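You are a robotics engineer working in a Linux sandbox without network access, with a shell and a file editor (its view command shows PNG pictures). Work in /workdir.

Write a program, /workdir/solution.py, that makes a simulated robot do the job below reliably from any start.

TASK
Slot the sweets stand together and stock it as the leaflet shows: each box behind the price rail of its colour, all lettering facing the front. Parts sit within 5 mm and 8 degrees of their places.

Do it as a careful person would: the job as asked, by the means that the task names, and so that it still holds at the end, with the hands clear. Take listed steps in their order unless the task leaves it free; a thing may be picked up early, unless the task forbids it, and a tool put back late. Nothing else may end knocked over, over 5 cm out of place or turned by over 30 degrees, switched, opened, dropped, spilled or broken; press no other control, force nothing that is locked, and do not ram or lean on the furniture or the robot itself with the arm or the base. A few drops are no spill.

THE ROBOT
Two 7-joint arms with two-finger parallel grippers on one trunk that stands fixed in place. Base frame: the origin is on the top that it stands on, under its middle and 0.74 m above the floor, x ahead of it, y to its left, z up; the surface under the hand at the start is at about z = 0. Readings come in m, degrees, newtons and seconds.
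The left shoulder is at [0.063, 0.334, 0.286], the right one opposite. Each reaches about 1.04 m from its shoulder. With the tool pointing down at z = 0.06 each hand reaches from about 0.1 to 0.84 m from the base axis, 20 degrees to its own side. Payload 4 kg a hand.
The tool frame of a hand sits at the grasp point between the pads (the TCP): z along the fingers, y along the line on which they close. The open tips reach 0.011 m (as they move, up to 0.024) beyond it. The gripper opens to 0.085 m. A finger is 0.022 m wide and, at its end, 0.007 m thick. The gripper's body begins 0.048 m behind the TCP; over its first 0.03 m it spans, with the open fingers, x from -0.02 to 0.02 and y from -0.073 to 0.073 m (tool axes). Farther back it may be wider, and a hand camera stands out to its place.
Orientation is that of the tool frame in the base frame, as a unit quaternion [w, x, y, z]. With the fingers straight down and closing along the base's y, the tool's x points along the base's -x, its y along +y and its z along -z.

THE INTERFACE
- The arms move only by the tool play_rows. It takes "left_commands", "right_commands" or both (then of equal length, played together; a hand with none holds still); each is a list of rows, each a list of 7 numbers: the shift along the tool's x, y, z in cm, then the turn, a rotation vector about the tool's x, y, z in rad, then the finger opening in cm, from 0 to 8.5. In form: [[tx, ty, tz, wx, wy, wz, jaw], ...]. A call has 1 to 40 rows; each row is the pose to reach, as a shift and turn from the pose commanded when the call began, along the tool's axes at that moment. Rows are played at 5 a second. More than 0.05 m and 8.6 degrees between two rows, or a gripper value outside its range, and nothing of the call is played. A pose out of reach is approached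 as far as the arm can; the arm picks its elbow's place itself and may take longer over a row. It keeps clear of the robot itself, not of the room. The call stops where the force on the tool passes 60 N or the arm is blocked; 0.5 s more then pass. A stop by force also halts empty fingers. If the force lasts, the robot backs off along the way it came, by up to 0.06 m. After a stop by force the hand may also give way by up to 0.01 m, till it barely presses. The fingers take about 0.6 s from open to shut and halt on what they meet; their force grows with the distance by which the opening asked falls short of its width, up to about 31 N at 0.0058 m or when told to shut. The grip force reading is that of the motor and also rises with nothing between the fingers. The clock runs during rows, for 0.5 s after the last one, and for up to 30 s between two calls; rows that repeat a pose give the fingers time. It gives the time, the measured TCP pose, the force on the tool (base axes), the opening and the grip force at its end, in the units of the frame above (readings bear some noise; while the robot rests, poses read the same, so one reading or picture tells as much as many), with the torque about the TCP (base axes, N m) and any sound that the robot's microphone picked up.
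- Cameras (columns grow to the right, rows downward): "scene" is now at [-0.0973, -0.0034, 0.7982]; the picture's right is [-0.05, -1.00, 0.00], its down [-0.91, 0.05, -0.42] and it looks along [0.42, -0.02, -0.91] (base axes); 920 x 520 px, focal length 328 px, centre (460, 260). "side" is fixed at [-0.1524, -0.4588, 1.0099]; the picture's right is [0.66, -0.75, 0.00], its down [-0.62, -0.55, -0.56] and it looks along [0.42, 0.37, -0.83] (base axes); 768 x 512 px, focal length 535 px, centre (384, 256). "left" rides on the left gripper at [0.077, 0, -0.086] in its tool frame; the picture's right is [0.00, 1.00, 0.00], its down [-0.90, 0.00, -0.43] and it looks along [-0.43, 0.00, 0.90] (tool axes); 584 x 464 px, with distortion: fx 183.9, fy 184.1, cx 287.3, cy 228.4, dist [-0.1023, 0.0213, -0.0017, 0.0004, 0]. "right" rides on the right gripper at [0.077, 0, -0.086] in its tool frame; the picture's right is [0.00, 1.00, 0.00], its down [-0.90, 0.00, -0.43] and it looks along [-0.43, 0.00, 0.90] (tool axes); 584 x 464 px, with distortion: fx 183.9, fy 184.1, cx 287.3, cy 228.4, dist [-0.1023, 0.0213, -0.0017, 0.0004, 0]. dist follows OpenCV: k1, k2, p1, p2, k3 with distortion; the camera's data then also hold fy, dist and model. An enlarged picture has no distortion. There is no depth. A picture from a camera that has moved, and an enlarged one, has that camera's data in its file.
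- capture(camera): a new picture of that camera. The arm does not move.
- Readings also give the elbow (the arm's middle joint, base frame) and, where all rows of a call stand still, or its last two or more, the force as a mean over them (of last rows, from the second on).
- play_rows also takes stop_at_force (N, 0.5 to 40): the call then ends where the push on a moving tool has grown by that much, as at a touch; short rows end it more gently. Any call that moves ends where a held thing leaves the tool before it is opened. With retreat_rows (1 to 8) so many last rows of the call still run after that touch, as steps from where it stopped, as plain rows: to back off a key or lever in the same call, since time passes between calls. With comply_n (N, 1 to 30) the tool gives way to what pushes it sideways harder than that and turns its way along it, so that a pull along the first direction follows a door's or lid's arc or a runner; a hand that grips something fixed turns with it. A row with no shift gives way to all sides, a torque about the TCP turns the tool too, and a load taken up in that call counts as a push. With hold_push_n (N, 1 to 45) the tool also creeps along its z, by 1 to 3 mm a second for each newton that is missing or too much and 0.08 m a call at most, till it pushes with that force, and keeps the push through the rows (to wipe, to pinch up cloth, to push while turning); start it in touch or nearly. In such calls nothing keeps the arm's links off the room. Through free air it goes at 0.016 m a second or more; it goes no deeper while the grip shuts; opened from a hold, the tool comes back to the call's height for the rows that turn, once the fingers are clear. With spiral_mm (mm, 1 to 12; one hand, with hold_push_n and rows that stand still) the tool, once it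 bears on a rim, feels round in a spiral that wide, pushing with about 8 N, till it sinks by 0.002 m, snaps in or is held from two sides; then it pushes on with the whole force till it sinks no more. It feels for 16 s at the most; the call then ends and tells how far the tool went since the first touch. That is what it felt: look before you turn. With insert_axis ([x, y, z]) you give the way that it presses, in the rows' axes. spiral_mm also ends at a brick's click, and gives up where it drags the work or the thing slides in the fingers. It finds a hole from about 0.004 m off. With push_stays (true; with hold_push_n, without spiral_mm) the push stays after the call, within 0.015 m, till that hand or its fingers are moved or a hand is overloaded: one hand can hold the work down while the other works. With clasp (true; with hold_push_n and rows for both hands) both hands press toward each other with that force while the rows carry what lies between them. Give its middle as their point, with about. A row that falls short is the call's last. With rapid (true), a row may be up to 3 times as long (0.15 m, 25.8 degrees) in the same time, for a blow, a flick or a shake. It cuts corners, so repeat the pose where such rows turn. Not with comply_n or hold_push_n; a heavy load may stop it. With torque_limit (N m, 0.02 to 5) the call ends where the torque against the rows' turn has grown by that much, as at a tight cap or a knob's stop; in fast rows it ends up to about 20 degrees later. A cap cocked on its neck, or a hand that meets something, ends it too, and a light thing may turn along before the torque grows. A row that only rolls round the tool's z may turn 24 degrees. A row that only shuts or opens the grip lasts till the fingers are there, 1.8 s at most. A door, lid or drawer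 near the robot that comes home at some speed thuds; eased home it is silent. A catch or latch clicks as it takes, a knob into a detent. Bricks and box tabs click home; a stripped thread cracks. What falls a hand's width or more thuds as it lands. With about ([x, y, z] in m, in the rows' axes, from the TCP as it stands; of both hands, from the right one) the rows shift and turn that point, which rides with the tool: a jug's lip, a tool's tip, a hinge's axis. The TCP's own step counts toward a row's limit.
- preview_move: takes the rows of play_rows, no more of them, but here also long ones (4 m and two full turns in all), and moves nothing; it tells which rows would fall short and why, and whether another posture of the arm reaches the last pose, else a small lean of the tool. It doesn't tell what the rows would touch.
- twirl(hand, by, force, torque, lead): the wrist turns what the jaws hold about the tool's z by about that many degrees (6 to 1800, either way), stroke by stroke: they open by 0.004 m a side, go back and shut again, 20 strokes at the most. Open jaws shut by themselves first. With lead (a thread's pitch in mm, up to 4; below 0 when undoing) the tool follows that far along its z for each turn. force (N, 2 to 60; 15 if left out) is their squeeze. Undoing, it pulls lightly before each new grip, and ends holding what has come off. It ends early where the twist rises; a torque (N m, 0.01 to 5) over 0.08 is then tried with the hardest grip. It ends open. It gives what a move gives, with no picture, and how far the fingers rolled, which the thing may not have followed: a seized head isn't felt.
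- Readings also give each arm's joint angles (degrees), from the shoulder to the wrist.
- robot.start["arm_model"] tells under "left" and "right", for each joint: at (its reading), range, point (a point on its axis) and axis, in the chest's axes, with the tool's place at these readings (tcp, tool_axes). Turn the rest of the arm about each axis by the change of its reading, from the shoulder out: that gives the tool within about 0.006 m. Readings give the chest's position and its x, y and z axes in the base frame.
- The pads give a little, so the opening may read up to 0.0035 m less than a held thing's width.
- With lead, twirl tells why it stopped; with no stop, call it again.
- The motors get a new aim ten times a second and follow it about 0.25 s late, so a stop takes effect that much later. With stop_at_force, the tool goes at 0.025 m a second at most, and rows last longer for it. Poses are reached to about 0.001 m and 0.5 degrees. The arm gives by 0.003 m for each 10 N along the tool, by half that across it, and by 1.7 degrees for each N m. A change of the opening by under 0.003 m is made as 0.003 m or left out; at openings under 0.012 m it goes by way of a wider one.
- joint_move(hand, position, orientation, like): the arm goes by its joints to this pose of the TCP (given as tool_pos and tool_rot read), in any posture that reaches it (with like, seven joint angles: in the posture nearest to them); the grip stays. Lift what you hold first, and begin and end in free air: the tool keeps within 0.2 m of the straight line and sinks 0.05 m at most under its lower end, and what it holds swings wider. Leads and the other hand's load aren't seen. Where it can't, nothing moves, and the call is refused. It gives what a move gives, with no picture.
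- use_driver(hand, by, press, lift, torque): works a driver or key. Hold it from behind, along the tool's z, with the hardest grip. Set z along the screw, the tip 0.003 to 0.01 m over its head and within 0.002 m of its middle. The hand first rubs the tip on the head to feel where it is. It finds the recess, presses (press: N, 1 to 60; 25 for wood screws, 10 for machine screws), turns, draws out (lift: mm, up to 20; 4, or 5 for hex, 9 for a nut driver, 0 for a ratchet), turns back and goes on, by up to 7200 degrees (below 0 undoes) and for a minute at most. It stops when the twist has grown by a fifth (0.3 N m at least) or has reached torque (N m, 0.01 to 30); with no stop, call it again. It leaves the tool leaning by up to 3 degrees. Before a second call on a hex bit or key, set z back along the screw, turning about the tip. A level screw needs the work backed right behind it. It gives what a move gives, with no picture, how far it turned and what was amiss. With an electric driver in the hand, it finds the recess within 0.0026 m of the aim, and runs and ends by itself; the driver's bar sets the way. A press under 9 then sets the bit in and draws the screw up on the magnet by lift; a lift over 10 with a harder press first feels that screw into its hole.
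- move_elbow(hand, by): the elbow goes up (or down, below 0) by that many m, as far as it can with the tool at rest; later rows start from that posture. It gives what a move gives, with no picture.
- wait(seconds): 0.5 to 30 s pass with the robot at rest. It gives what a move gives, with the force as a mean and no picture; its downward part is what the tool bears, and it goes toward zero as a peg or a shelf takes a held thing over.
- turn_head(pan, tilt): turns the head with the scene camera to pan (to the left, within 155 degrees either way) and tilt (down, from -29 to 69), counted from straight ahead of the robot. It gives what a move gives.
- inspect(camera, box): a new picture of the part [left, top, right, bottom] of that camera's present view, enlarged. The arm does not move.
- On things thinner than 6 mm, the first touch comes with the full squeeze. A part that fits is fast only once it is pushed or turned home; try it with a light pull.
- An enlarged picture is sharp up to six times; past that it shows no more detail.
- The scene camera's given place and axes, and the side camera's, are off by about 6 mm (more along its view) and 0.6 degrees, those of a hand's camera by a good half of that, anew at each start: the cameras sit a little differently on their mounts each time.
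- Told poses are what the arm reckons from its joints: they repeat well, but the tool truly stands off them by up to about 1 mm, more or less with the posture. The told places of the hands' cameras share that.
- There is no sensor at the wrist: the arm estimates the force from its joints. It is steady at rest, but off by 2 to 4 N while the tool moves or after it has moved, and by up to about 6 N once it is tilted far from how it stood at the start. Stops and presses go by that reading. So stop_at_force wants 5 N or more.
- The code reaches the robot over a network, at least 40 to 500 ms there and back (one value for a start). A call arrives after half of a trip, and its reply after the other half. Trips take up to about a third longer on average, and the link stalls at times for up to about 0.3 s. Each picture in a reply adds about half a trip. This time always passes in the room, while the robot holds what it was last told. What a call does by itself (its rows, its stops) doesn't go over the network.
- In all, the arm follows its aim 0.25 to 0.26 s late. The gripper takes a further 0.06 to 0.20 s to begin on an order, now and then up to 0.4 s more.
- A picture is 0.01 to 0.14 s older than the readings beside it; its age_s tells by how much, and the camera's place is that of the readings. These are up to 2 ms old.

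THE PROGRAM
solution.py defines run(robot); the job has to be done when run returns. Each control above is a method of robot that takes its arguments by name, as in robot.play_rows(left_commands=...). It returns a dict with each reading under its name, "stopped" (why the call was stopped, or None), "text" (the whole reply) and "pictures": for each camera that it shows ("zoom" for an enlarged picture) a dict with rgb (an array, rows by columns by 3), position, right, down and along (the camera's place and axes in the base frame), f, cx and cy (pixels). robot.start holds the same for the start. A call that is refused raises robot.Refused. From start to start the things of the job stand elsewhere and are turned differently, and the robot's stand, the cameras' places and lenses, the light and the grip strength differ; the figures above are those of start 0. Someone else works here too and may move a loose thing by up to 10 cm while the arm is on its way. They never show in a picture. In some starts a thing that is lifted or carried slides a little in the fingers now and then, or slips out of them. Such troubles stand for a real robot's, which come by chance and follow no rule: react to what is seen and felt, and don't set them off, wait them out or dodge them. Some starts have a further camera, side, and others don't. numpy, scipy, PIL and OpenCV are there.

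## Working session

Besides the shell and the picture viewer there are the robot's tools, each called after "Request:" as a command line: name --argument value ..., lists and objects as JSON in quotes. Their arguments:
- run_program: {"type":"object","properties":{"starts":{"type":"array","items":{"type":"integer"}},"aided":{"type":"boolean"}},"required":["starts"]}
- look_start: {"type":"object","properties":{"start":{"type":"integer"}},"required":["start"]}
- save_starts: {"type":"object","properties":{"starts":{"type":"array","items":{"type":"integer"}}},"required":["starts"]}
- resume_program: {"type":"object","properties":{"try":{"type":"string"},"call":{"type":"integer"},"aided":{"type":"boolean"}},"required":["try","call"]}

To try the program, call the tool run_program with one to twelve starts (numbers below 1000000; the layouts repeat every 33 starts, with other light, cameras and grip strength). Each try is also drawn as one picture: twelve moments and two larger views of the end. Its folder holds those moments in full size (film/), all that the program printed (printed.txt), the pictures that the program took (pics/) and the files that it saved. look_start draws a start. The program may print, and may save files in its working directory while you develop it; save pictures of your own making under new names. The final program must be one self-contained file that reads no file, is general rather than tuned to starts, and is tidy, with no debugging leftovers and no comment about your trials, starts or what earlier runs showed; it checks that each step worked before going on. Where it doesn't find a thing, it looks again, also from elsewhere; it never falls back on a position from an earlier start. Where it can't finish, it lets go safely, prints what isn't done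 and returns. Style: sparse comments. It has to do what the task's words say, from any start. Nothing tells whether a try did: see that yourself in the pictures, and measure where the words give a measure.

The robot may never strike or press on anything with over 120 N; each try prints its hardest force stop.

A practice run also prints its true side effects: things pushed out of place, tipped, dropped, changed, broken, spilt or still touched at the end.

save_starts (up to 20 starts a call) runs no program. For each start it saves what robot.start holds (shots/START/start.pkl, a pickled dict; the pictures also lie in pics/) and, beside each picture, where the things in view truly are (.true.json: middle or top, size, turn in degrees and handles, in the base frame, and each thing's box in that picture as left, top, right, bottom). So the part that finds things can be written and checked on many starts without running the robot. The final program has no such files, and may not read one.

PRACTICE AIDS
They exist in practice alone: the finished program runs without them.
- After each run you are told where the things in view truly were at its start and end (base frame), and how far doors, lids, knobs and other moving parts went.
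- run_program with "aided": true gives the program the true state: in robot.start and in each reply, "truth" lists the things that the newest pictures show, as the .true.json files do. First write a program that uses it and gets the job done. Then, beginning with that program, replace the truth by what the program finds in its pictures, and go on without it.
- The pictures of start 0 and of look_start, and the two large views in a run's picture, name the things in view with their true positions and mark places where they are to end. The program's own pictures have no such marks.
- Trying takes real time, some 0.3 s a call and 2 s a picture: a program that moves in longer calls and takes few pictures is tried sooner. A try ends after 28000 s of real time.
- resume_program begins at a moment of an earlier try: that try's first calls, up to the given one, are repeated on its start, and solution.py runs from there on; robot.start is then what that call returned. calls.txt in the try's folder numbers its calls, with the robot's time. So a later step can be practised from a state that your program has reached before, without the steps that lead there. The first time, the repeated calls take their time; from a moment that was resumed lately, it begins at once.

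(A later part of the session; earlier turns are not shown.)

```bash
cd /workdir && cat src/p2_vision.py
```

```text
# ---------------------------------------------------------------- vision

TONES = {
    'yellow': lambda r, g, b: (np.minimum(r, g) - 1.6 * b) / .6,
    'red': lambda r, g, b: (r - 1.2 * np.maximum(g, b) - 1.2 * abs(g - b)) / .7,
    'green': lambda r, g, b: (g - 1.07 * np.maximum(r, b)) / .3,
    'blue': lambda r, g, b: (b - 1.1 * np.maximum(r, g)) / .5,
    'tan': lambda r, g, b: np.minimum(r - 1.1 * b, np.minimum(5 * (b - .28 * r), 6 * (g - .58 * r))) / .45,
    'white': lambda r, g, b: np.log(np.minimum(np.minimum(r, g), b) + .15) / .55 + 3,
}
FAR = 3000.


def sample(image, uv):
    shape = uv.shape[:-1]
    uv = uv.reshape(-1, shape[-1], 2).astype(np.float32)
    out = cv2.remap(image, uv, None, cv2.INTER_LINEAR, borderMode=cv2.BORDER_REPLICATE)
    return out.reshape(shape + image.shape[2:])


def told_pose(picture):
    axes = np.array([picture['right'], picture['down'], picture['along']]).T
    return pose(1000 * np.array(picture['position']), Rotation.from_matrix(axes).as_matrix())


class Camera:
    def __init__(self, picture):
        self.lens = {k: v for k, v in picture.items() if k != 'rgb'}
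        self.size = picture['rgb'].shape[1::-1]
        self.offset = np.eye(4)
        rgb = picture['rgb'][::4, ::4].reshape(-1, 3).astype(float)
        rgb = rgb[(rgb.min(1) > 50) & (rgb.max(1) < 240)]
        self.gains = np.ones(3)
        for spread in (.3, .15):
            even = rgb * self.gains
            grey = rgb[np.ptp(even, axis=1) < spread * even.max(1)]
            if len(grey) > 100:
                self.gains = 1 / np.median(grey / grey.mean(1, keepdims=True), 0)

    def frame(self, local):
        """The box in the camera's own picture round points given in its frame."""
        lens = self.lens
        xy = np.clip(local[:, :2] / np.maximum(local[:, 2:], 20), -1.7, 1.7)
        k, r2 = lens.get('dist', (0, 0)), np.minimum((xy ** 2).sum(1, keepdims=True), 4)
        uv = xy * (1 + k[0] * r2 + k[1] * r2 ** 2) * lens['f'] + (lens['cx'], lens['cy'])
        size = np.array(self.size)
        lo = np.clip(uv.min(0) - 6, 0, size - 60)
        hi = np.clip(uv.max(0) + 6, lo + 58, size - 1)
        return [int(v) for v in (*lo, *hi)]


class View:
    """An undistorted picture, with the robot's body as it stood then."""

    def __init__(self, picture, camera, hands, arms):
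        self.told = told_pose(picture)
        self.T = self.told @ camera.offset
        self.f, self.middle = picture['f'], np.array([picture['cx'], picture['cy']])
        self.size = np.array(picture['rgb'].shape[1::-1])
        self.hands, self.arms = hands.grown(1.5), arms
        rgb = (picture['rgb'] * camera.gains).astype(np.float32)
        level = np.clip(np.percentile(rgb[::4, ::4].max(2), 60), 70, 130)
        self.rgb = cv2.GaussianBlur(rgb / np.float32(level), (0, 0), .8)
        self.cache, self.gradients = {}, {}

    @property
    def eye(self):
        return self.T[:3, 3]

    def local(self, P):
        return (P - self.eye) @ self.T[:3, :3]

    def project(self, P):
        c = self.local(P)
        return c[..., :2] / np.maximum(c[..., 2:], 1) * self.f + self.middle

    def contains(self, uv, border=3):
        return ((uv > border) & (uv < self.size - 1 - border)).all(-1)

    def scale(self, p):
        """Pixels to a mm at the point p."""
        return self.f / max(self.local(p)[2], 30)

    def shows(self, P, scenery):
        ok = self.contains(self.project(P)) & (self.local(P)[:, 2] > 30)
        near = P[ok] + .6 * unit(self.eye - P[ok])
        ok[ok] = ~(Solid.join([self.hands, scenery]).hides(self.eye, near) | spheres_hide(self.arms, self.eye, near))
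        return ok

    def tone(self, colour):
        if colour not in self.cache:
            self.cache[colour] = np.maximum(TONES[colour](*self.rgb.transpose(2, 0, 1)), 0)
        return self.cache[colour]

    def slopes(self, colour, blur):
        blur = 2 ** (round(2 * np.log2(np.clip(blur, .7, 8))) / 2)
        if (colour, blur) not in self.gradients:
            if len(self.gradients) > 5:
                del self.gradients[next(iter(self.gradients))]
            soft = cv2.GaussianBlur(self.tone(colour), (0, 0), blur)
            self.gradients[colour, blur] = np.dstack(np.gradient(soft)[::-1]) * np.float32(2.5 * np.hypot(blur, 1.2))
        return self.gradients[colour, blur]

    def depths(self, scenery=None):
        """How far off the robot or the given scenery is at each pixel; FAR where there is neither."""
        if 'rays' not in self.cache:
            u, v = np.meshgrid(*(np.arange(2.5, n, 6) for n in self.size))
            rays = np.c_[(np.c_[u.ravel(), v.ravel()] - self.middle) / self.f, np.ones(u.size)]
            ends = self.eye + FAR * rays @ self.T[:3, :3].T
            self.cache['rays'] = ends, u.shape, ~(self.hands.hides(self.eye, ends) | spheres_hide(self.arms, self.eye, ends))
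        ends, shape, clear = self.cache['rays']
        depths = np.float32(FAR * clear * (1 if scenery is None else scenery.entry(self.eye, ends))).reshape(shape)
        return cv2.resize(depths, tuple(map(int, self.size)), interpolation=cv2.INTER_NEAREST)

    def open_mask(self, scenery=None):
        return cv2.blur(np.float32(self.depths(scenery) >= FAR), (6, 6))

    def mask(self, colour, area, ignored):
        """How surely each pixel is of the colour; white is what is paler than the table in the area."""
        tone = self.tone(colour)
        if colour == 'white':
            table = self.from_above(tone, 0, area, 4.)[self.from_above(self.open_mask(ignored), 0, area, 4.) > .9]
            return np.clip(1.6 * (tone - np.percentile(table if len(table) else tone, 40)) - .3, 0, 1).astype(np.float32)
        size = int(7 * self.f / self.eye[2]) | 1
        return cv2.morphologyEx(np.clip(4 * tone - (1.6 if colour == 'tan' else .4), 0, 1), cv2.MORPH_CLOSE, np.ones((size, size)))

    def from_above(self, image, z, area, step):
        """The image laid on the level z; rows run along x and columns along y."""
        x, y = np.meshgrid(np.arange(area[0], area[1], step), np.arange(area[2], area[3], step), indexing='ij')
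        uv = self.project(np.dstack([x, y, np.full(x.shape, z)]))
        return sample(image, uv) * self.contains(uv, 0)


class Outline:
    """Points on the edges that a view should show of a part; normals point to the side with more of its colour."""

    def __init__(self, view, part, scenery):
        shape, R = part.shape, part.T[:3, :3]
        P, normals = apply(part.T, shape.points), shape.normals @ R.T
        facing = (normals * unit(view.eye - P)[:, None]).sum(2)
        printed = shape.widths[:, 1] == 0
        seen = (facing * np.maximum(shape.widths, .1) * view.scale(part.centre()) > 1.2)
        seen[printed, 1] = False
        up = normals[..., 2]
        crease = seen.all(1)
        wide = (facing * shape.widths).min(1) * view.scale(part.centre()) > 3
        owner = np.where(crease, up.argmax(1), seen.argmax(1))
        use = seen.any(1) & (~crease | (wide & (abs(up[:, 0] - up[:, 1]) > .5) & shape.creased))
        use[use] = view.shows(P[use], Solid.join([scenery, part.solid().grown(-.25)]))
        self.view, self.part, self.points = view, part, shape.points[use]
        self.index = shape.index[use]  #D
        P, inward = P[use], -normals[use, 1 - owner[use]]
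        uv = view.project(P)
        t = unit(view.project(P + shape.along[use] @ R.T) - uv)
        n = t[:, ::-1] * (1, -1)
        self.normals = n * np.sign(((view.project(P + inward) - uv) * n).sum(1))[:, None]
        self.crease = crease[use]
        self.weights = np.where(self.crease, .4, 1.)

    def world(self):
        return apply(self.part.T, self.points)

    def score(self, moves, blur):
        """How well the picture's edges agree after each of these moves of the part."""
        if not len(self.points):
            return np.zeros(len(moves))
        every = len(self.points) // 160 + 1
        P = self.world()[::every] @ moves[:, :3, :3].transpose(0, 2, 1) + moves[:, None, :3, 3]
        slopes = self.view.slopes(self.part.colour, blur * self.view.scale(self.part.centre()))
        rise = (sample(slopes, self.view.project(P)) * self.normals[::every]).sum(2)
        rise = np.where(self.crease[::every], np.maximum(rise, -.5 * rise), rise)
        return np.tanh(2.5 * rise) @ self.weights[::every] * every

    def match(self, reach):
        """The distance in pixels from each point to the nearest fitting edge, and how clear that edge is."""
        view = self.view
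        reach = max(1.5, reach * view.scale(self.part.centre()))
        steps = np.arange(-np.ceil(reach) - 2, np.ceil(reach) + 2.1, .5)
        line = view.project(self.world())[:, None] + self.normals[:, None] * steps[:, None]
        rgb, tone = sample(view.rgb, line), sample(view.tone(self.part.colour), line)
        change = norm(rgb[:, 3:-1] - rgb[:, 1:-3], axis=2)
        rise = np.tanh(5 * (tone[:, 4:] - tone[:, :-4]))[:, 1:-1]
        rise[self.crease] = np.maximum(rise, -.5 * rise)[self.crease]
        a, b, c = change[:, :-2], change[:, 1:-1], change[:, 2:]
        steps = steps[3:-3]
        clear = (b >= a) * (b > c) * np.maximum(rise, 0)
        i, k = np.arange(len(line)), (clear * np.sqrt(b) * np.exp(-(steps / reach) ** 2)).argmax(1)
        a, b, c = a[i, k], b[i, k], c[i, k]
        return steps[k] + .25 * np.clip((a - c) / np.minimum(a - 2 * b + c, -1e-6), -2, 2), clear[i, k]

    def support(self):
        """The weight of the points that lie on an edge, and of all of them."""
        if not len(self.points):
            return 0., 0.
        off, clear = self.match(1.)
        near = abs(off) < max(1., .8 * self.view.scale(self.part.centre()))
        return float(self.weights @ (near * np.clip(3 * clear - .3, 0, 1))), float(self.weights.sum())


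class Freedom:
    """A small unknown move, shared by parts or by views, with its likely size along and about the pivot's axes."""

    def __init__(self, members, sigma, pivot=None):
        self.members, self.sigma, self.v = members, np.array(sigma, float), np.zeros(6)
        self.pivots = [m.T if pivot is None else pivot for m in members]

    @classmethod
    def of(cls, part, sigma):
        return cls([part], sigma, part.T @ shift(*part.shape.centre))

    def moves(self, v, i=0):
        return self.pivots[i] @ twist(v) @ inv(self.pivots[i])

    def take(self, v):
        for i, member in enumerate(self.members):
            member.T = self.moves(v, i) @ member.T
        self.v += v


def search(outlines, freedom, spread, blurs=(2., 1.2, .7)):
    """Moves the freedom's parts to where their edges agree best within the spread."""
    spread = np.array(spread, float)
    best = np.zeros((1, 6))
    for i, blur in enumerate(blurs):
        if i == 0:
            v = RANDOM.uniform(-1, 1, (3000, 6)) * spread * RANDOM.choice([.4, 1, 1], (3000, 1))
        else:
            v = best[RANDOM.integers(len(best), size=900)] + RANDOM.normal(size=(900, 6)) * spread * .2 / i ** 1.5
        v = np.vstack([best, v])
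        score = sum(o.score(freedom.moves(v), blur) for o in outlines)
        score *= 1 - .03 * ((v / np.maximum(spread, 1e-3)) ** 2).sum(1)
        best = v[np.argsort(-score)[:10]]
    freedom.take(best[0])


def refine(outlines, freedoms, reaches=(2., 1.2, .8)):
    """Robust least squares of the freedoms on the edges found."""
    outlines = [o for o in outlines if len(o.points)]
    prior = 1 / np.maximum(np.concatenate([f.sigma for f in freedoms]), 1e-3) ** 2
    for reach in reaches if outlines else ():
        rows, offs, clears, sigmas, scales = [], [], [], [], []
        for o in outlines:
            view, P = o.view, o.world()
            c = view.local(P)
            pull = np.c_[o.normals, -(o.normals * c[:, :2]).sum(1) / c[:, 2]] * view.f / c[:, 2:] @ view.T[:3, :3].T
            J = np.zeros((len(P), len(freedoms), 6))
            for k, freedom in enumerate(freedoms):
                for member, F in zip(freedom.members, freedom.pivots):
                    if member is o.part or member is view:
                        row = np.c_[pull @ F[:3, :3], np.radians(np.cross(P - F[:3, 3], pull)) @ F[:3, :3]]
                        J[:, k] += -row if member is view else row
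            off, clear = o.match(reach)
            rows.append(J.reshape(len(P), -1))
            offs.append(off)
            clears.append(clear * o.weights)
            sigmas.append(np.hypot(.5, .25 * view.f / c[:, 2]))
            scales.append(np.maximum(.5, .4 * reach * view.f / c[:, 2]))
        J, off, clear, sigma, scale = map(np.concatenate, (rows, offs, clears, sigmas, scales))
        sofar, step = np.concatenate([f.v for f in freedoms]), np.zeros(len(prior))
        for _ in range(6):
            w = clear / sigma ** 2 / (1 + ((off - J @ step) / scale) ** 2) ** 1.5
            step = np.linalg.solve(J.T * w @ J + np.diag(prior), J.T @ (w * off) - prior * sofar)
        for freedom, v in zip(freedoms, step.reshape(-1, 6)):
            freedom.take(v)


def agreement(outlines):
    """The share of the outline that lies on edges, and the amount."""
    on, whole = np.sum([o.support() for o in outlines], 0)
    return on / max(whole, 1), on


def locate(part, view, scenery, spread, sigma=None):
    """Fits a part that is within the spread of where it is thought to be."""
    sigma = spread if sigma is None else sigma
    freedom = Freedom([part], sigma, pose(part.centre())) if part.fallen() else Freedom.of(part, sigma)
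    search([Outline(view, part, scenery)], freedom, spread)
    for reaches in ((2., 1.4), (1., .8)):
        refine([Outline(view, part, scenery)], [freedom], reaches)
    return agreement([Outline(view, part, scenery)])


def oblong(length, width, yaw, step):
    n = int(np.hypot(length, width) / 2 / step) + 2
    x, y = np.mgrid[-n:n + 1, -n:n + 1] * step
    c, s = np.cos(np.radians(yaw)), np.sin(np.radians(yaw))
    return abs(c * x + s * y) - width / 2, abs(c * y - s * x) - length / 2


# Levels at which the colour must show, then the footprint along y and x, and the foot's height.
FOOTPRINTS = {'base': ((22,), 240, 224, 0), 'shelf': ((18,), 220, 56, 8), 'header': ((66,), 230, 5, 6),
              'rail': ((34,), 170, 5, 10), 'box': ((6, 28, 50), 26, 26, 0)}


def guesses(view, kind, colour, area, ignored, count):
    """Rough poses at which the view shows the part's footprint in its colour."""
    levels, length, width, foot = FOOTPRINTS[kind]
    step = 4. if kind == 'base' else 3.
    seen = view.from_above(view.open_mask(ignored), levels[-1], area, step) > .9
    if not seen.any():
        return []
    mask = view.mask(colour, area, ignored)
    cover = np.float32(np.min([view.from_above(mask, z, area, step) for z in levels], 0) * seen)
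    yaws = (0,) if kind == 'box' else np.arange(-45, 45, 3.) if kind == 'base' else np.arange(-90, 90, 4.)
    best, best_yaw = np.full(cover.shape, -9., np.float32), np.zeros(cover.shape)
    for yaw in yaws:
        across, along = oblong(length, width, yaw, step)
        out = np.maximum(across, along)
        inside = np.clip(.5 - out / step, 0, 1)
        ring = (along > 3) & (along < 30) & (across < 0) if width < 10 else (out > 3) & (out < 12)
        kernel = inside / inside.sum() - (0 if kind == 'box' else .8) * ring / ring.sum()
        if width < 10:
            behind = (across > 4) & (across < 10) & (along < 0)
            kernel -= .5 * behind / behind.sum()
        score = cv2.filter2D(cover, -1, np.float32(kernel), borderType=cv2.BORDER_CONSTANT)
        best_yaw[score > best] = yaw
        best = np.maximum(best, score)
    found = []
    x, y = np.mgrid[:best.shape[0], :best.shape[1]] * step + np.array(area[::2])[:, None, None]
    while len(found) < count and best.max() > .25:
        i = np.unravel_index(best.argmax(), best.shape)
        T = flat(x[i], y[i], foot, best_yaw[i])
        found.append(T)
        u, v = (x - x[i]) * T[0, 0] + (y - y[i]) * T[1, 0], (y - y[i]) * T[0, 0] - (x - x[i]) * T[1, 0]
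        best[(abs(u) < max(25, .9 * width)) & (abs(v) < max(25, .6 * length))] = -9
    return found


def settle(kind, colour, T, view, scenery):
    """Fits a part to a rough pose; gives the part, the share of its outline that is found, and the amount."""
    if kind == 'box':
        starts, spread = [T @ turn(Z, a) for a in range(0, 180, 12)], (12, 12, 0, 0, 0, 7)
    elif kind in ('shelf', 'base'):
        starts, spread = [T @ turn(Z, a) for a in range(0, 360, 180 if kind == 'shelf' else 90)], (9, 14, 0, 0, 0, 4)
    else:
        starts, spread = [T], (9, 14, 0, 0, 0, 4)
    parts = [Part(kind, colour, start) for start in starts]
    if kind == 'box':
        moves = RANDOM.uniform(-1, 1, (250, 6)) * spread

        def promise(part):
            outline = Outline(view, part, scenery)
            return outline.score(Freedom.of(part, spread).moves(moves), 2.).max() / (outline.weights.sum() + 10)
        parts = sorted(parts, key=promise)[-3:]
    results = []
    for part in parts:
        result = locate(part, view, scenery, spread, np.add(spread, (0, 0, 1, .15, .15, 0)))
        if kind == 'shelf':
            result = locate(part, view, scenery, (4, 4, 6, 5, 14, 1.5))
        if kind == 'base':
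            result = locate(part, view, scenery, (9, 9, 14, .4, .4, 1), (9, 9, 14, 1.5, 1.5, 2))
        results.append((part, *result))
    return max(results, key=lambda r: r[1] * r[2])


def detect(view, kind, colour, area, scenery, ignored, count):
    return [settle(kind, colour, T, view, scenery) for T in guesses(view, kind, colour, area, ignored, count)]


# ---------------------------------------------------------------- vision of parts that lie anyhow

def grid(ys, zs):
    return np.array(list(itertools.product(ys, zs)), float)


def circle(z, radius):
    a = np.linspace(0, 2 * np.pi, 20, endpoint=False)
    return np.c_[radius * np.cos(a), z + radius * np.sin(a)]


# Spots (y, z) of the front that bear white ink, and spots that are bare.
LETTERING = {'box': (circle(19, 7.8), np.vstack([circle(19, 2.5), grid((-14, 14), np.arange(12, 27, 2))])),
             'rail': (grid(np.arange(-38, 39, 1.5), (18, 20)), grid(np.arange(-38, 39, 3), (6, 8))),
             'header': (grid(np.arange(-70, 71, 3), (39, 45)), grid(np.arange(-70, 71, 6), (17, 23)))}


def legibility(view, part, scenery):
    """Above zero where the view shows the lettering as the part's pose has it, below where it should but doesn't."""
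    score = 0.
    for T in [part.T, part.T @ turn(Z, 180)][:(part.kind in LETTERING) + (part.kind == 'box')]:
        facing = T[:3, 0] @ unit(part.centre() - view.eye)
        spots = [apply(T, np.c_[np.full(len(s), -part.shape.size[0] / 2), s]) for s in LETTERING[part.kind]]
        shown = [view.shows(P, scenery) for P in spots]
        share = min(s.mean() for s in shown)
        if facing > .2 and share > .3:
            ink, bare = (sample(view.rgb, view.project(P[s])) for P, s in zip(spots, shown))
            contrast = (ink.min(1).mean() - bare.min(1).mean()) / max(ink.max(1).mean(), .1)
            score += facing * share * (contrast - .06)
    return score


def orient(part, views, scenery, likely, by_edges=False):
    """Settles which way round the part is, by its lettering and its edges."""
    options = [Part(part.kind, part.colour, part.T @ flip) for flip in part.shape.flips]
    merit = np.array([sum(legibility(v, p, scenery) for v in views) + .02 * (p.T * likely)[:3, :3].sum() for p in options])
    if by_edges and part.kind not in ('box', 'rail'):
        on, whole = np.sum([[Outline(view, p, scenery).support() for p in options] for view in views], 0).T
        merit += (2 * on - whole) / max(whole.max(), 30)
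    note('    orient', part, merit)  #D
    part.T = options[merit.argmax()].T


class Traces:
    """Where a view shows a colour that no known part accounts for."""

    def __init__(self, view, alike, area, scenery):
        self.view, self.blurred, signs = view, {}, []
        self.depths = cv2.erode(view.depths(scenery), np.ones((5, 5)))
        inner = view.depths(scenery.grown(-2))
        for colour, solid in alike.items():
            known, mask = view.depths(solid.grown(2)), view.mask(colour, area, scenery)
            known = cv2.dilate(np.uint8((known < FAR) & (known <= inner)), np.ones((5, 5)))
            signs.append((2.5 * mask - 1.5) * ((known == 0) | (mask < .3)))
        self.signs = np.float32(np.max(signs, 0))

    def at(self, P, blur):
        """For each point: 1 where it may be of the part, less than 0 where it can't, 0 where it isn't shown."""
        if blur not in self.blurred:
            self.blurred = {blur: cv2.GaussianBlur(self.signs, (0, 0), blur * self.view.f / self.view.eye[2])}
        uv, depth = self.view.project(P), self.view.local(P)[..., 2]
        return sample(self.blurred[blur], uv) * (self.view.contains(uv) & (depth > 30) & (depth < sample(self.depths, uv) + 3))


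def lumps(traces, area, count):
    """The largest clouds of points at which the views agree that there is something."""
    P = np.stack(np.meshgrid(np.arange(*area[:2], 6.), np.arange(*area[2:], 6.), np.arange(2, 230, 6.), indexing='ij'), -1)
    votes = np.array([[t.at(layer, 1.5) for layer in P] for t in traces])
    labels, n = ndimage.label(np.where(votes > 0, votes, 2 * votes).sum(0) > 1.3, np.ones((3, 3, 3)))
    sizes = np.bincount(labels.ravel(), minlength=n + 1)[1:]
    return [P[labels == i + 1] for i in np.argsort(-sizes)[:count] if sizes[i] >= 12]


def coverings(traces, shape, lump):
    """A few poses at which the shape covers most of the traces and least of anything else."""
    points, normals = shape.solid.skin(140)
    points, corners = points - shape.centre, shape.solid.corners() - shape.centre

    def score(T, blur):
        R = T[:, :3, :3].transpose(0, 2, 1)
        P, N = points @ R + T[:, None, :3, 3], normals @ R
        cover = sum((t.at(P, blur) * np.maximum(N @ unit(t.view.eye - lump.mean(0)), 0)).mean(1) for t in traces)
        return cover + .02 * np.minimum((corners @ R)[..., 2].min(1) + T[:, 2, 3] + 1, 0)

    n = 4000
    square = Rotation.create_group('O')[RANDOM.integers(24, size=n)]
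    spin = Rotation.from_rotvec(RANDOM.normal(size=(n, 3)) * RANDOM.choice((0, .5), (n, 1)) * (1, 1, 0)) \
        * Rotation.from_rotvec(np.outer(RANDOM.uniform(0, np.pi, n), Z))
    T = twist(np.c_[lump[RANDOM.integers(len(lump), size=(n, 3))].mean(1), np.degrees((spin * square).as_rotvec())])
    for blur, kept, rounds in ((6., 80, 4), (3., 40, 5), (1.5, 16, 5), (.7, 8, 4)):
        T = T[np.argsort(-score(T, blur))[:kept]]
        for _ in range(rounds):
            steps = RANDOM.normal(size=(kept, 24, 6)) * blur * shape.per_mm * RANDOM.choice((0, .6, 2), (kept, 24, 6))
            steps[:, 0] = 0
            trials = T[:, None] @ twist(steps.reshape(-1, 6)).reshape(kept, -1, 4, 4)
            T = trials[np.arange(kept), score(trials.reshape(-1, 4, 4), blur).reshape(kept, -1).argmax(1)]
    return T[np.argsort(-score(T, .7))[:4]] @ pose(-shape.centre)


def lay_flat(part, scenery):
    """The part's pose if it rests squarely on the table or on the scenery, or None where it plainly doesn't."""
    R, centre = part.T[:3, :3], part.centre()
    i = abs(R[2]).argmax()
    T = pose(centre) @ aligning(R[:, i] * np.sign(R[2, i]), Z) @ pose(-centre) @ part.T
    for level in np.unique(np.round(np.r_[0, scenery.corners()[:, 2].reshape(-1, 8).max(1)], 1)):
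        resting = shift(z=level - part.shape.solid.at(T).corners()[:, 2].min()) @ T
        solid = part.shape.solid.at(resting)
        if norm(solid.corners() - part.solid().corners(), axis=1).max() < 3.5 and (level == 0 or solid.gap(scenery) < .5):
            return resting
    return None


def pick_out(kind, colour, views, traces, lump, scenery, likely):
    """Fits a part, however it lies, to a lump; gives the part, the share of its outline that is found, and the amount."""
    def outlines():
        return [Outline(view, part, scenery) for view in views]

    results = []
    for T in coverings(traces, SHAPES[kind], lump):
        part = Part(kind, colour, T)
        for spread in (4, 2):
            orient(part, views, scenery, likely, True)
            freedom = Freedom.of(part, spread * part.shape.per_mm)
            search(outlines(), freedom, freedom.sigma)
            refine(outlines(), [freedom])
        results.append((part, *agreement(outlines())))
    part, share, amount = max(results, key=lambda r: (r[1] - .4) * r[2])
    resting = lay_flat(part, scenery)
    if resting is not None:
        part.T = resting
        refine(outlines(), [Freedom([part], (2, 2, 0, 0, 0, 2), pose(part.centre()))])
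    orient(part, views, scenery, likely, True)
    return part, share, amount
```

```bash
cd /workdir && cat src/p5_job.py
```

```text
# ---------------------------------------------------------------- the job

RACK_TOP, RACK_PITCH = 16., 44.
RACK = Solid.of((-155, 101, -126, 126, 0, RACK_TOP))
RACK_LEVEL = Solid.of((-2000, 2000, -2000, 2000, 0, RACK_TOP))
KIT = [('header', 'yellow', 1), *[('rail', c, 1) for c in ROW_COLOURS], ('side', 'tan', 2), ('shelf', 'white', 3),
       *[('box', c, 3) for c in ROW_COLOURS]]
# Likely errors along and about a part's axes: where it lies, in the fingers, and on its seat.
LYING = {'side': (6, 5, 1, 1.5, .4, 2), 'shelf': (5, 6, 5, 3, 8, 2.5), 'header': (5, 8, 1, .4, 2, 2),
         'rail': (6, 10, 1, .4, 3, 2.5), 'box': (8, 8, .8, .3, .3, 8), 'fallen': (6, 6, .6, .3, .3, 3)}
PLAY = {'side': (.5, .4, 0, 1, 0, .15), 'shelf': (.5, .8, 0, 0, 0, .25), 'header': (.6, .8, 0, 0, 1.5, .3),
        'rail': (.4, .5, 0, 0, 3, .25), 'box': (.8, .8, 0, 0, 0, 1.5)}
# Places to look at, from the base.
HAUNTS = ((-150, 330), (-150, -330), (-230, 0), (-340, 440), (-340, -440), (60, 330), (60, -330), (190, 0))


def hand_eye(told, seen, rough):
    """The camera's offset and the base's pose that best explain the views of the base, and the worst misfit."""
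    def errors(v):
        base = rough @ twist(v[6:])
        rows = [untwist(inv(base) @ A @ twist(v[:6]) @ B) / (.4, .4, .5, .1, .1, .08) for A, B in zip(told, seen)]
        return np.r_[np.ravel(rows), v[:6] / (4, 4, 4, .5, .5, .5), base[2, 3] / .5, base[2, :2] / .001]

    v = np.zeros(12)
    for _ in range(4):
        e = errors(v)
        J = np.array([errors(v + d) - e for d in 1e-3 * np.eye(12)]).T / 1e-3
        v -= np.linalg.lstsq(J, e, rcond=None)[0]
    return twist(v[:6]), rough @ twist(v[6:]), abs(errors(v)[:-9]).max()


class Seat:
    """A place in the stand: it rests on supports, and the part enters it by depth."""

    def __init__(self, name, kind, colour, supports, spot, depth):
        self.name, self.kind, self.colour = name, kind, colour
        self.supports, self.spot, self.depth = supports, np.array(spot, float), depth
        self.part = None

    def goal(self):
        frames = [s.part.T for s in self.supports]
        if len(frames) == 1:
            return frames[0] @ shift(*self.spot)
        left, right = (apply(T, self.spot + (0, 0, self.depth)) for T in frames)
        y = unit(left - right)
        x = unit(np.cross(y, Z))
        return pose((left + right) / 2, np.array([x, y, np.cross(x, y)]).T) @ shift(z=-self.depth)

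    def goals(self):
        leans = (0, 2.5, 4, 5) if self.kind == 'rail' else (0,)
        return [(self.goal() @ turn(Z, a), leans) for a in ((0, 180) if self.kind == 'box' else (0,))]

    def nearest(self, T):
        return min((goal for goal, _ in self.goals()), key=lambda goal: apart(goal, T)[1])

    def error(self, T):
        return untwist(inv(self.nearest(T)) @ T)

    def holds(self, T):
        error = self.error(T)
        return abs(error[:3]).max() < 3.5 and abs(error[3:]).max() < 7

    def ready(self):
        return not self.part and all(s.part for s in self.supports)

    def spare(self):
        """By how much two supports stand too far apart."""
        if len(self.supports) == 1:
            return 0.
        left, right = (apply(s.part.T, self.spot + (0, 0, self.depth)) for s in self.supports)
        return norm(left - right) - 2 * SIDE_Y


def leaflet(base):
    """The seats in the order of the leaflet's steps."""
    foot = Seat('base', 'base', 'yellow', [], (0, 0, 0), 0)
    foot.part = base
    sides = [Seat(f'{name} side', 'side', 'tan', [foot], (0, y, BASE_TOP - SLOT_DEPTH), SLOT_DEPTH)
             for name, y in zip(HANDS, (SIDE_Y, -SIDE_Y))]
    shelves = [Seat(f'{name} shelf', 'shelf', 'white', sides, (x, 0, z), TAB_HEIGHT)
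               for name, x, z in zip(('lowest', 'middle', 'top'), STEP_X, STEP_Z)]
    header = Seat('header', 'header', 'yellow', sides, (POST_X, 0, HEADER_FOOT), 15.)
    rows = list(zip(ROW_COLOURS, shelves))[::-1]
    rails = [Seat(f'{colour} rail', 'rail', colour, [shelf], (GROOVE_X, 0, SHELF_TOP - GROOVE_DEPTH), GROOVE_DEPTH)
             for colour, shelf in rows]
    boxes = [Seat(f'{name} {colour} box', 'box', colour, [shelf], (POCKET_X, y, SHELF_TOP - POCKET_DEPTH), POCKET_DEPTH)
             for colour, shelf in rows for name, y in (('left', POCKET_PITCH), ('middle', 0), ('right', -POCKET_PITCH))]
    return sides + shelves + [header] + rails + boxes


def patch(centre, x, y, z=(0, 60)):
    return np.array(list(itertools.product((-x, 0, x), (-y, 0, y), z))) + (*centre[:2], 0)


class Bench:
    """What is known of the things on the table, and the means to get about and to look for them."""

    def __init__(self, robot):
        self.body = Body(robot)
        self.base = self.rack = None
        self.parts, self.seats = [], []
        self.clutter = np.zeros((0, 3))
        self.vacated, self.last_seen = [], {}
        self.backdrop, self.right_limit = Solid.of(), -np.inf

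    # ------------------------------------------------------------ what is known

    def stand(self):
        return [self.base] + [p for p in self.parts if p.seat]

    def steady(self):
        return [p for p in self.stand() if p.kind in ('base', 'shelf')]

    def level(self):
        """Sets right what cannot change: the base lies flat and each part rests on its supports."""
        fix = flat(*self.base.T[:2, 3], 0, heading(self.base.T)) @ inv(self.base.T)
        errors = {seat: seat.error(seat.part.T) for seat in self.seats if seat.part}
        for part in self.stand():
            part.T = fix @ part.T
        for seat, error in errors.items():
            seat.part.T = seat.nearest(seat.part.T) @ twist(error * np.greater(PLAY[seat.kind], 0))

    def outlines(self, views, parts):
        return [Outline(view, part, self.scenery(part)) for view in views for part in parts]

    def loose(self):
        held = [arm.held for arm in self.body.arms]
        return [p for p in self.parts if not p.seat and p not in held]

    def lose(self, part):
        note('  lost', part, np.round(part.centre()))  #D
        self.parts.remove(part)
        self.last_seen[part.kind, part.colour] = part.T
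        if part.seat:
            part.seat.part = None

    def lacking(self):
        return [(kind, colour) for kind, colour, count in KIT
                for _ in range(count - sum((p.kind, p.colour) == (kind, colour) for p in self.parts))]

    def scenery(self, *without):
        solids = [p.solid() for p in [self.base] + self.parts if p not in without]
        if self.rack is not None:
            solids.append(RACK.at(self.rack))
        return Solid.join(solids)

    def fence(self):
        """Behind the work stand the leaflet, a carton and the wall: room that the arms keep out of."""
        x, y = self.base.T[:2, 3]

        def behind(kind, least, gap):
            return max([x + least] + [p.solid().corners()[:, 0].max() + gap for p in self.loose() if p.kind == kind])
        board = Solid.of((0, 150, 130, 640, 0, 320)).at(shift(behind('shelf', 50, 28), y, 0) @ turn(Y, 18))
        self.backdrop = Solid.join([board, Solid.of((behind('side', 125, 56), x + 370, y - 520, y - 240, 0, 135),
                                                    (x + 350, x + 500, y - 900, y + 900, 0, 1200))])
        self.right_limit = min(y - 625, -440)

    def room(self, arm, *without, other=None):
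        mate = self.body.other(arm)
        q = mate.q if other is None else other
        T = mate.kin.forward(q)[0]
        solids = [MAST_PLATE, self.backdrop, hand_solid(mate.width).at(T)]
        if mate.held:
            solids.append(mate.held.shape.solid.at(T @ mate.grip))
        if self.base:
            solids.append(self.scenery(arm.held, mate.held, *without))
        return Room(Solid.join(solids), np.vstack([MAST, mate.kin.spheres(q)[0]]), self.clutter, self.right_limit)

    # ------------------------------------------------------------ getting about

    def go(self, arm, q):
        body, room = self.body, self.room(arm)
        for _ in range(4):
            if abs(arm.q - q).max() < 22 and sum(apart(arm.T, arm.kin.forward(q)[0][0])) < 4:
                return
            rise, postures, sink = route(arm, room, q)
            if rise and not body.move(arm, shift(z=rise) @ arm.aim, 30):
                raise Setback('the way up is blocked')
            rows, fit = glide(arm, room, postures)
            note('route', arm.name, rise, len(postures), sink, np.round(q), 'rows %d' % len(rows) if fit else 'joints')  #D
            try:
                while postures and not fit:
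                    body.swing(arm, postures[0])
                    postures.pop(0)
            except Refusal:
                rows = glide(arm, room, postures)[0]
                body.play(arm, rows[:len(rows) // 2 + 2])
                continue
            if fit and not body.play(arm, rows) or sink and not body.move(arm, shift(z=-sink) @ arm.aim, 25):
                raise Setback(f'the way of the {arm.name} arm is blocked')
            return
        raise Setback(f'the {arm.name} arm does not get there')

    def rest(self, arm, lean=25):
        self.go(arm, arm.rest(lean))

    def rest_both(self):
        for arm in sorted(self.body.arms, key=lambda a: -a.T[2, 3]):
            self.rest(arm)

    def viewpoint(self, arm, P, distance, aside=0., roll=None, leans=(.15, .45, .8, -.3, -.7)):
        """A posture from which the arm's camera shows the points P."""
        target, room = P.mean(0), self.room(arm)
        out = unit((target - arm.kin.points[1]) * (1, 1, 0))
        hand, options = hand_solid(arm.width), []
        for i, lean in enumerate(leans):
            z = unit(lean * out + aside * np.cross(Z, out) - Z)
            x = unit(np.cross(np.cross(z, out), z))
            for a in range(0, 360, 30):
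                T = pose(target - distance * z, np.array([x, np.cross(z, x), z]).T) @ turn(Z, a) @ shift(-60, 0, 86)
                eye = (T @ self.body.mounts[arm.name])[:3, 3]
                for q in arm.kin.postures(T)[:3]:
                    if arm.kin.margin(q)[0] > 10 and sweep_gaps(arm, room, q[None]).min() > 28:
                        blocked = np.mean(spheres_hide(np.vstack([room.spheres, arm.kin.spheres(q)[0]]), eye, P)
                                          | hand.at(T).hides(eye, P))
                        wish = travel(arm.q, q) + (0 if roll is None else abs(q[6] - roll) / 15)
                        options.append((i + 12 * blocked + abs(q[2]) / 40 + wish, q))
            if options and min(o[0] for o in options) < i + 5:
                break
        if not options:
            raise Setback(f'the {arm.name} hand has no view of that place')
        return min(options, key=lambda o: o[0])[1]

    def peer(self, arm, P, distance, **wishes):
        self.rest(self.body.other(arm))
        self.go(arm, self.viewpoint(arm, P, distance, **wishes))
        return self.body.look(arm.name, P)

    def encircle(self, P, distance, count=3):
        """Views of the points from several sides, by the nearer hand as far as it gets there."""
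        views = []
        for arm in sorted(self.body.arms, key=lambda arm: norm(arm.kin.points[1] - P.mean(0))):
            for wishes in ({'aside': .6}, {'aside': -.6}, {'leans': (.8, -.7, .3, 0)}):
                with suppress(Setback):
                    views.append(self.peer(arm, P, distance, **wishes))
                if len(views) == count:
                    return views
        return views

    # ------------------------------------------------------------ finding things

    def find_base(self):
        body = self.body
        for name in ('scene', *HANDS):
            view = body.look(name, patch((380, 0), 260, 480))
            found = detect(view, 'base', 'yellow', (50, 800, -600, 600), Solid.of(), None, 2)
            keep('base', view, [r[0] for r in found], found)  #D
            for part, share, amount in sorted(found, key=lambda r: -r[2]):
                if share > .5 and amount > 70:
                    return part
        raise Setback('the base is not in sight')

    def fit(self, views, parts, freedom, spread, enough=.75, blurs=(2., 1.2, .7), reaches=(2., 1.2, .8)):
        """Refines a freedom; where the parts then agree poorly, searches the spread for something better."""
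        refine(self.outlines(views, parts), [freedom], reaches)
        result = agreement(self.outlines(views, parts))
        if result[0] < enough:
            poses, v = [member.T for member in freedom.members], freedom.v.copy()
            search(self.outlines(views, parts), freedom, spread, blurs)
            found, freedom.v = freedom.v, np.zeros(6)
            refine(self.outlines(views, parts), [freedom], reaches)
            freedom.v += found
            better = agreement(self.outlines(views, parts))
            if better[0] > result[0] + .05 and better[1] > 12:
                return better
            for member, T in zip(freedom.members, poses):
                member.T = T
            freedom.v = v
        return result

    def register(self, view, spread):
        """Corrects a view's pose by the stand."""
        parts, before = self.steady(), self.base.T
        result = self.fit([view], parts, Freedom(parts, spread, before), spread)
        back = before @ inv(self.base.T)
        for member in parts + [view]:
            member.T = back @ member.T
        return result

    def anchor(self, view):
        """Follows the stand in a view from the head, which stays put; tells whether the stand is found."""
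        self.level()
        before, eye = self.base.T, view.T
        share, amount = self.register(view, (4, 4, 3, .2, .2, .5))
        for reach in (15, 40, 110, 110, 110):
            if share < .55:
                view.T = eye
                spread = (reach, reach, 0, 0, 0, 5 + reach / 4)
                blurs = (2 + reach / 20, 1.5 + reach / 40, 2, 1)
                self.fit([view], self.steady(), Freedom(self.stand(), spread, self.base.T), spread, .55, blurs)
                share, amount = self.register(view, (3, 3, 3, .2, .2, .5))
        found = share > .55 and amount > 30
        T = eye @ inv(view.T) @ self.base.T
        T = flat(*T[:2, 3], 0, heading(T))
        moved, turned = apart(before, T)
        note('  anchor', np.round((share, amount, moved, turned), 2))  #D
        fix = (T if found and (moved > 2.5 or turned > .6) else before) @ inv(self.base.T)
        for member in self.stand() + [view]:
            member.T = fix @ member.T
        return found

    def calibrate(self, arm):
        """Finds how the hand's camera sits, from three views of the base that agree."""
        stations = ((.3, 85), (0, 0), (-.3, -85))[::int(np.sign(arm.q[6] or 1))]
        told, seen, rough = [], [], self.base.T
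        for aside, roll in stations + stations[::-1][1:] + stations[1:] + stations[:2]:
            x, y = rough[:2, 3]
            view = self.peer(arm, apply(rough, patch((0, 0), 135, 145, (0, BASE_TOP))), 310, aside=aside, roll=roll)
            for base, share, amount in detect(view, 'base', 'yellow', (x - 250, x + 250, y - 250, y + 250),
                                              Solid.of(), None, 1):
                keep('calibration', view, [base], (share, amount))  #D
                if share > .62 and amount > 80:
                    told, seen, rough = told[-2:] + [view.told], seen[-2:] + [inv(view.T) @ base.T], base.T
            if len(seen) == 3:
                offset, T, misfit = hand_eye(told, seen, rough)
                note('calibration', arm.name, untwist(offset), untwist(T), round(misfit, 1))  #D
                if misfit < 4:
                    self.body.cameras[arm.name].offset, self.base.T = offset, T
                    return
        raise Setback(f'the {arm.name} camera does not show the base well')

    def sightings(self, view, kind, colour, count):
        x, y = self.base.T[:2, 3]
        known = [self.base] + self.parts
        scenery = Solid.join([p.solid() for p in known] + [RACK_LEVEL] * (kind in ('header', 'rail', 'side')))
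        if kind == 'side':
            slots = () if self.rack is None else (self.rack @ shift(RACK_PITCH * i, 0, 6) for i in (1, 2))
            return [settle(kind, colour, T @ turn(Z, a), view, scenery) for T in slots for a in (-90, 90)]
        ignored = Solid.join(p.solid() for p in known if p.colour == colour or (p.kind, colour) == ('header', 'red'))
        return detect(view, kind, colour, (-160, x + 150, y - 640, y + 640), scenery, ignored, count + 1)

    def take_stock(self, views):
        """Adds the parts that the views show and that are not known yet; tells which kinds are still lacking."""
        had = len(self.parts)  #D
        for kind, colour, _ in KIT:
            count = self.lacking().count((kind, colour))
            found = [(amount * share ** 2 * min(view.scale(part.centre()), 1.2), part)
                     for view in (views if count else ())
                     for part, share, amount in self.sightings(view, kind, colour, count)
                     if share > .5 and amount > .12 * len(part.shape.points)]
            for merit, part in sorted(found, key=lambda r: -r[0]):
                if count and part.solid().gap(Solid.join(p.solid() for p in [self.base] + self.parts)) > -3.:
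                    self.parts.append(part)
                    note('found', part, np.round(untwist(part.T), 1), round(merit))  #D
                    count -= 1
                    if kind == 'header' and self.rack is None:
                        self.rack = flat(*part.T[:2, 3], 0, heading(part.T))
        for v in views * (len(self.parts) != had or bool(self.lacking())): keep('stock', v, self.parts, self.lacking(), self)  #D
        return self.lacking()

    def stand_view(self):
        return self.body.look('scene', apply(self.base.T, patch((0, 0), 150, 160, (0, 120))))

    def scene_views(self):
        self.rest_both()
        x, y = self.base.T[:2, 3]
        return [self.body.look('scene', patch((x - 150, y + side * 260), 300, 400)) for side in (1, -1)]

    def calibrate_head(self):
        self.rest_both()
        view = self.stand_view()
        for _ in range(3):
            share, amount = self.register(view, (14, 14, 14, .6, .6, 1.5))
            note('scene', share, amount, untwist(inv(view.told) @ view.T))  #D
            if share > .6:
                self.body.cameras['scene'].offset = inv(view.told) @ view.T
                return
        raise Setback('the head camera does not show the base well')

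    def survey(self):
        body = self.body
        self.parts, self.rack = [], None
        self.rest_both()
        body.face_table()
        self.base = self.find_base()
        self.fence()
        views = []
        for arm, side in zip(body.arms, (1, -1)):
            self.calibrate(arm)
            x, y = self.base.T[:2, 3]
            views.append(self.peer(arm, patch((x - 150, y + side * 330), 200, 260), 450))
        self.level()
        self.calibrate_head()
        self.take_stock(self.scene_views() + views)
        for offset in HAUNTS:
            if self.lacking():
                self.take_stock(self.encircle(patch(self.base.T[:2, 3] + offset, 230, 230), 440, 1))
        self.fence()
        self.clutter = np.vstack([self.timber(view) for view in views])
        self.seats = leaflet(self.base)

    def track(self, part, view):
        before = part.T
        share, amount = locate(part, view, self.scenery(part), LYING['fallen' if part.fallen() else part.kind])
        note('  track', part, np.round((share, amount), 2), untwist(inv(before) @ part.T))  #D
        if share < .5:
            part.T = before
        return share >= .5

    def in_view(self, part, view):
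        """The share of the part's edge points that the view should show."""
        return len(Outline(view, part, self.scenery(part)).points) / len(part.shape.points)

    def follow(self, views, parts):
        """Follows loose parts in the views, and forgets those that are gone."""
        for part in parts:
            shown = sorted((v for v in views if self.in_view(part, v) > .25), key=lambda v: -v.scale(part.centre()))
            if shown and not any(self.track(part, view) for view in shown):
                self.lose(part)

    def timber(self, view):
        """Points of the wooden frame that the shelves lie on."""
        shelves = Solid.join(p.solid() for p in self.loose() if p.kind == 'shelf')
        if not len(shelves.c):
            return np.zeros((0, 3))
        (x0, y0, _), (x1, y1, _) = shelves.corners().min(0) - 40, shelves.corners().max(0) + 40
        wood = view.from_above(view.tone('tan') * view.open_mask(self.scenery()), 11, (x0, x1, y0, y1), 3.) > .22
        i, j = np.nonzero(cv2.morphologyEx(np.uint8(wood), cv2.MORPH_OPEN, np.ones((2, 2), np.uint8), anchor=(0, 0)))
        P = np.c_[x0 + 3. * i, y0 + 3. * j, np.full(len(i), 9.)]
        return P[shelves.distance(P).min(0) < 40]

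    # ------------------------------------------------------------ finding a part that has gone astray

    def alike(self, colour):
        """The known things that show the colour."""
        solids = [p.solid() for p in [self.base] + self.parts if p.colour == colour or (p.kind, colour) in
                  (('header', 'red'), ('header', 'tan'), ('base', 'tan'))]
        if colour == 'red':
            solids.append(Solid.of((-110, -100, -85, 85, BASE_TOP - 1, BASE_TOP)).at(self.base.T))
        if colour == 'tan' and self.rack is not None:
            solids.append(RACK.at(self.rack))
        return Solid.join(solids)

    def discover(self, kind, colour, views, P, likely):
        """The part that best explains what the views show round the points and that isn't known yet."""
        area, scenery = np.c_[P.min(0), P.max(0)][:2].ravel(), self.scenery()
        alike = {c: self.alike(c) for c in [colour] + ['red'] * (kind == 'header')}
        traces = [Traces(view, alike, area, scenery) for view in views]
        found = [pick_out(kind, colour, views, traces, lump, scenery, likely)
                 for lump in (lumps(traces, area, 3) if len(views) > 1 else ())]
        note('  discover', kind, colour, [(np.round(p.centre()), round(s, 2), round(a)) for p, s, a in found])  #D
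        found = [(part, share, amount) for part, share, amount in found if share > .5 and amount > .2 * len(part.shape.points)]
        best = max(found, key=lambda r: (r[1] - .4) * r[2], default=[None])[0]
        for v in views: keep('discover', v, [best] * bool(best), best and untwist(best.T), self)  #D
        return best

    def seek(self, kind, colour):
        """Looks for a part however it lies, first where it was last, and then measures it from close by."""
        last = self.last_seen.get((kind, colour), self.base.T)
        for spot in [apply(last, SHAPES[kind].centre)[:2], *(self.base.T[:2, 3] + HAUNTS)]:
            P = patch(spot, 270, 270)
            self.rest_both()
            views = [self.body.look('scene', P)] + self.encircle(P, 470, 2)
            part = self.discover(kind, colour, views, P, last)
            if not part:
                self.follow(views, self.loose())
                part = self.discover(kind, colour, views, P, last)
            if part:
                P = part.shape.solid.grown(35).at(part.T).corners()
                self.parts.append(part)
                close = self.encircle(P, 260)
                self.parts.remove(part)
                part = self.discover(kind, colour, close, P, part.T)
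            if part:
                others, part.stray = self.loose(), True
                self.parts.append(part)
                self.follow(views[1:] + close, others)
                return part
        raise Setback(f'a {colour} {kind} is not to be found')

    def sits(self, part, views):
        """Whether the views show the part in its seat, with its lettering the right way round."""
        before, play = part.T, Freedom([part], np.add(PLAY[part.kind], (.6, .6, .6, .6, .6, .3)))
        share, amount = self.fit(views, [part], play, 2 * play.sigma + (0, 0, part.seat.depth, 2, 2, 0), .8)
        orient(part, views, self.scenery(part), part.T)
        note('  sits', part.seat.name, round(share, 2), round(amount), part.seat.error(part.T))  #D
        found, part.T = part.T, before
        return share > .45 and part.seat.holds(found)

    def find_stand(self):
        self.rest_both()
        view = self.stand_view()
        if not self.anchor(view):
            raise Setback('the stand is not in sight')
        return view

    def audit(self):
        """Checks the parts that lie uppermost in the stand, from close by where the head leaves a doubt."""
        view = self.find_stand()
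        bearing = {s for seat in self.seats if seat.part for s in seat.supports}
        doubtful = [p for p in self.parts if p.seat and p.seat not in bearing and not self.sits(p, [view])]
        keep('audit', view, self.stand(), [str(p) for p in doubtful], self)  #D
        if doubtful:
            views = self.encircle(Solid.join(p.solid() for p in self.stand()).corners(), 330)
            for view in views:
                self.register(view, (4, 4, 4, .3, .3, .4))
            for part in doubtful:
                if not self.sits(part, views):
                    self.lose(part)
```

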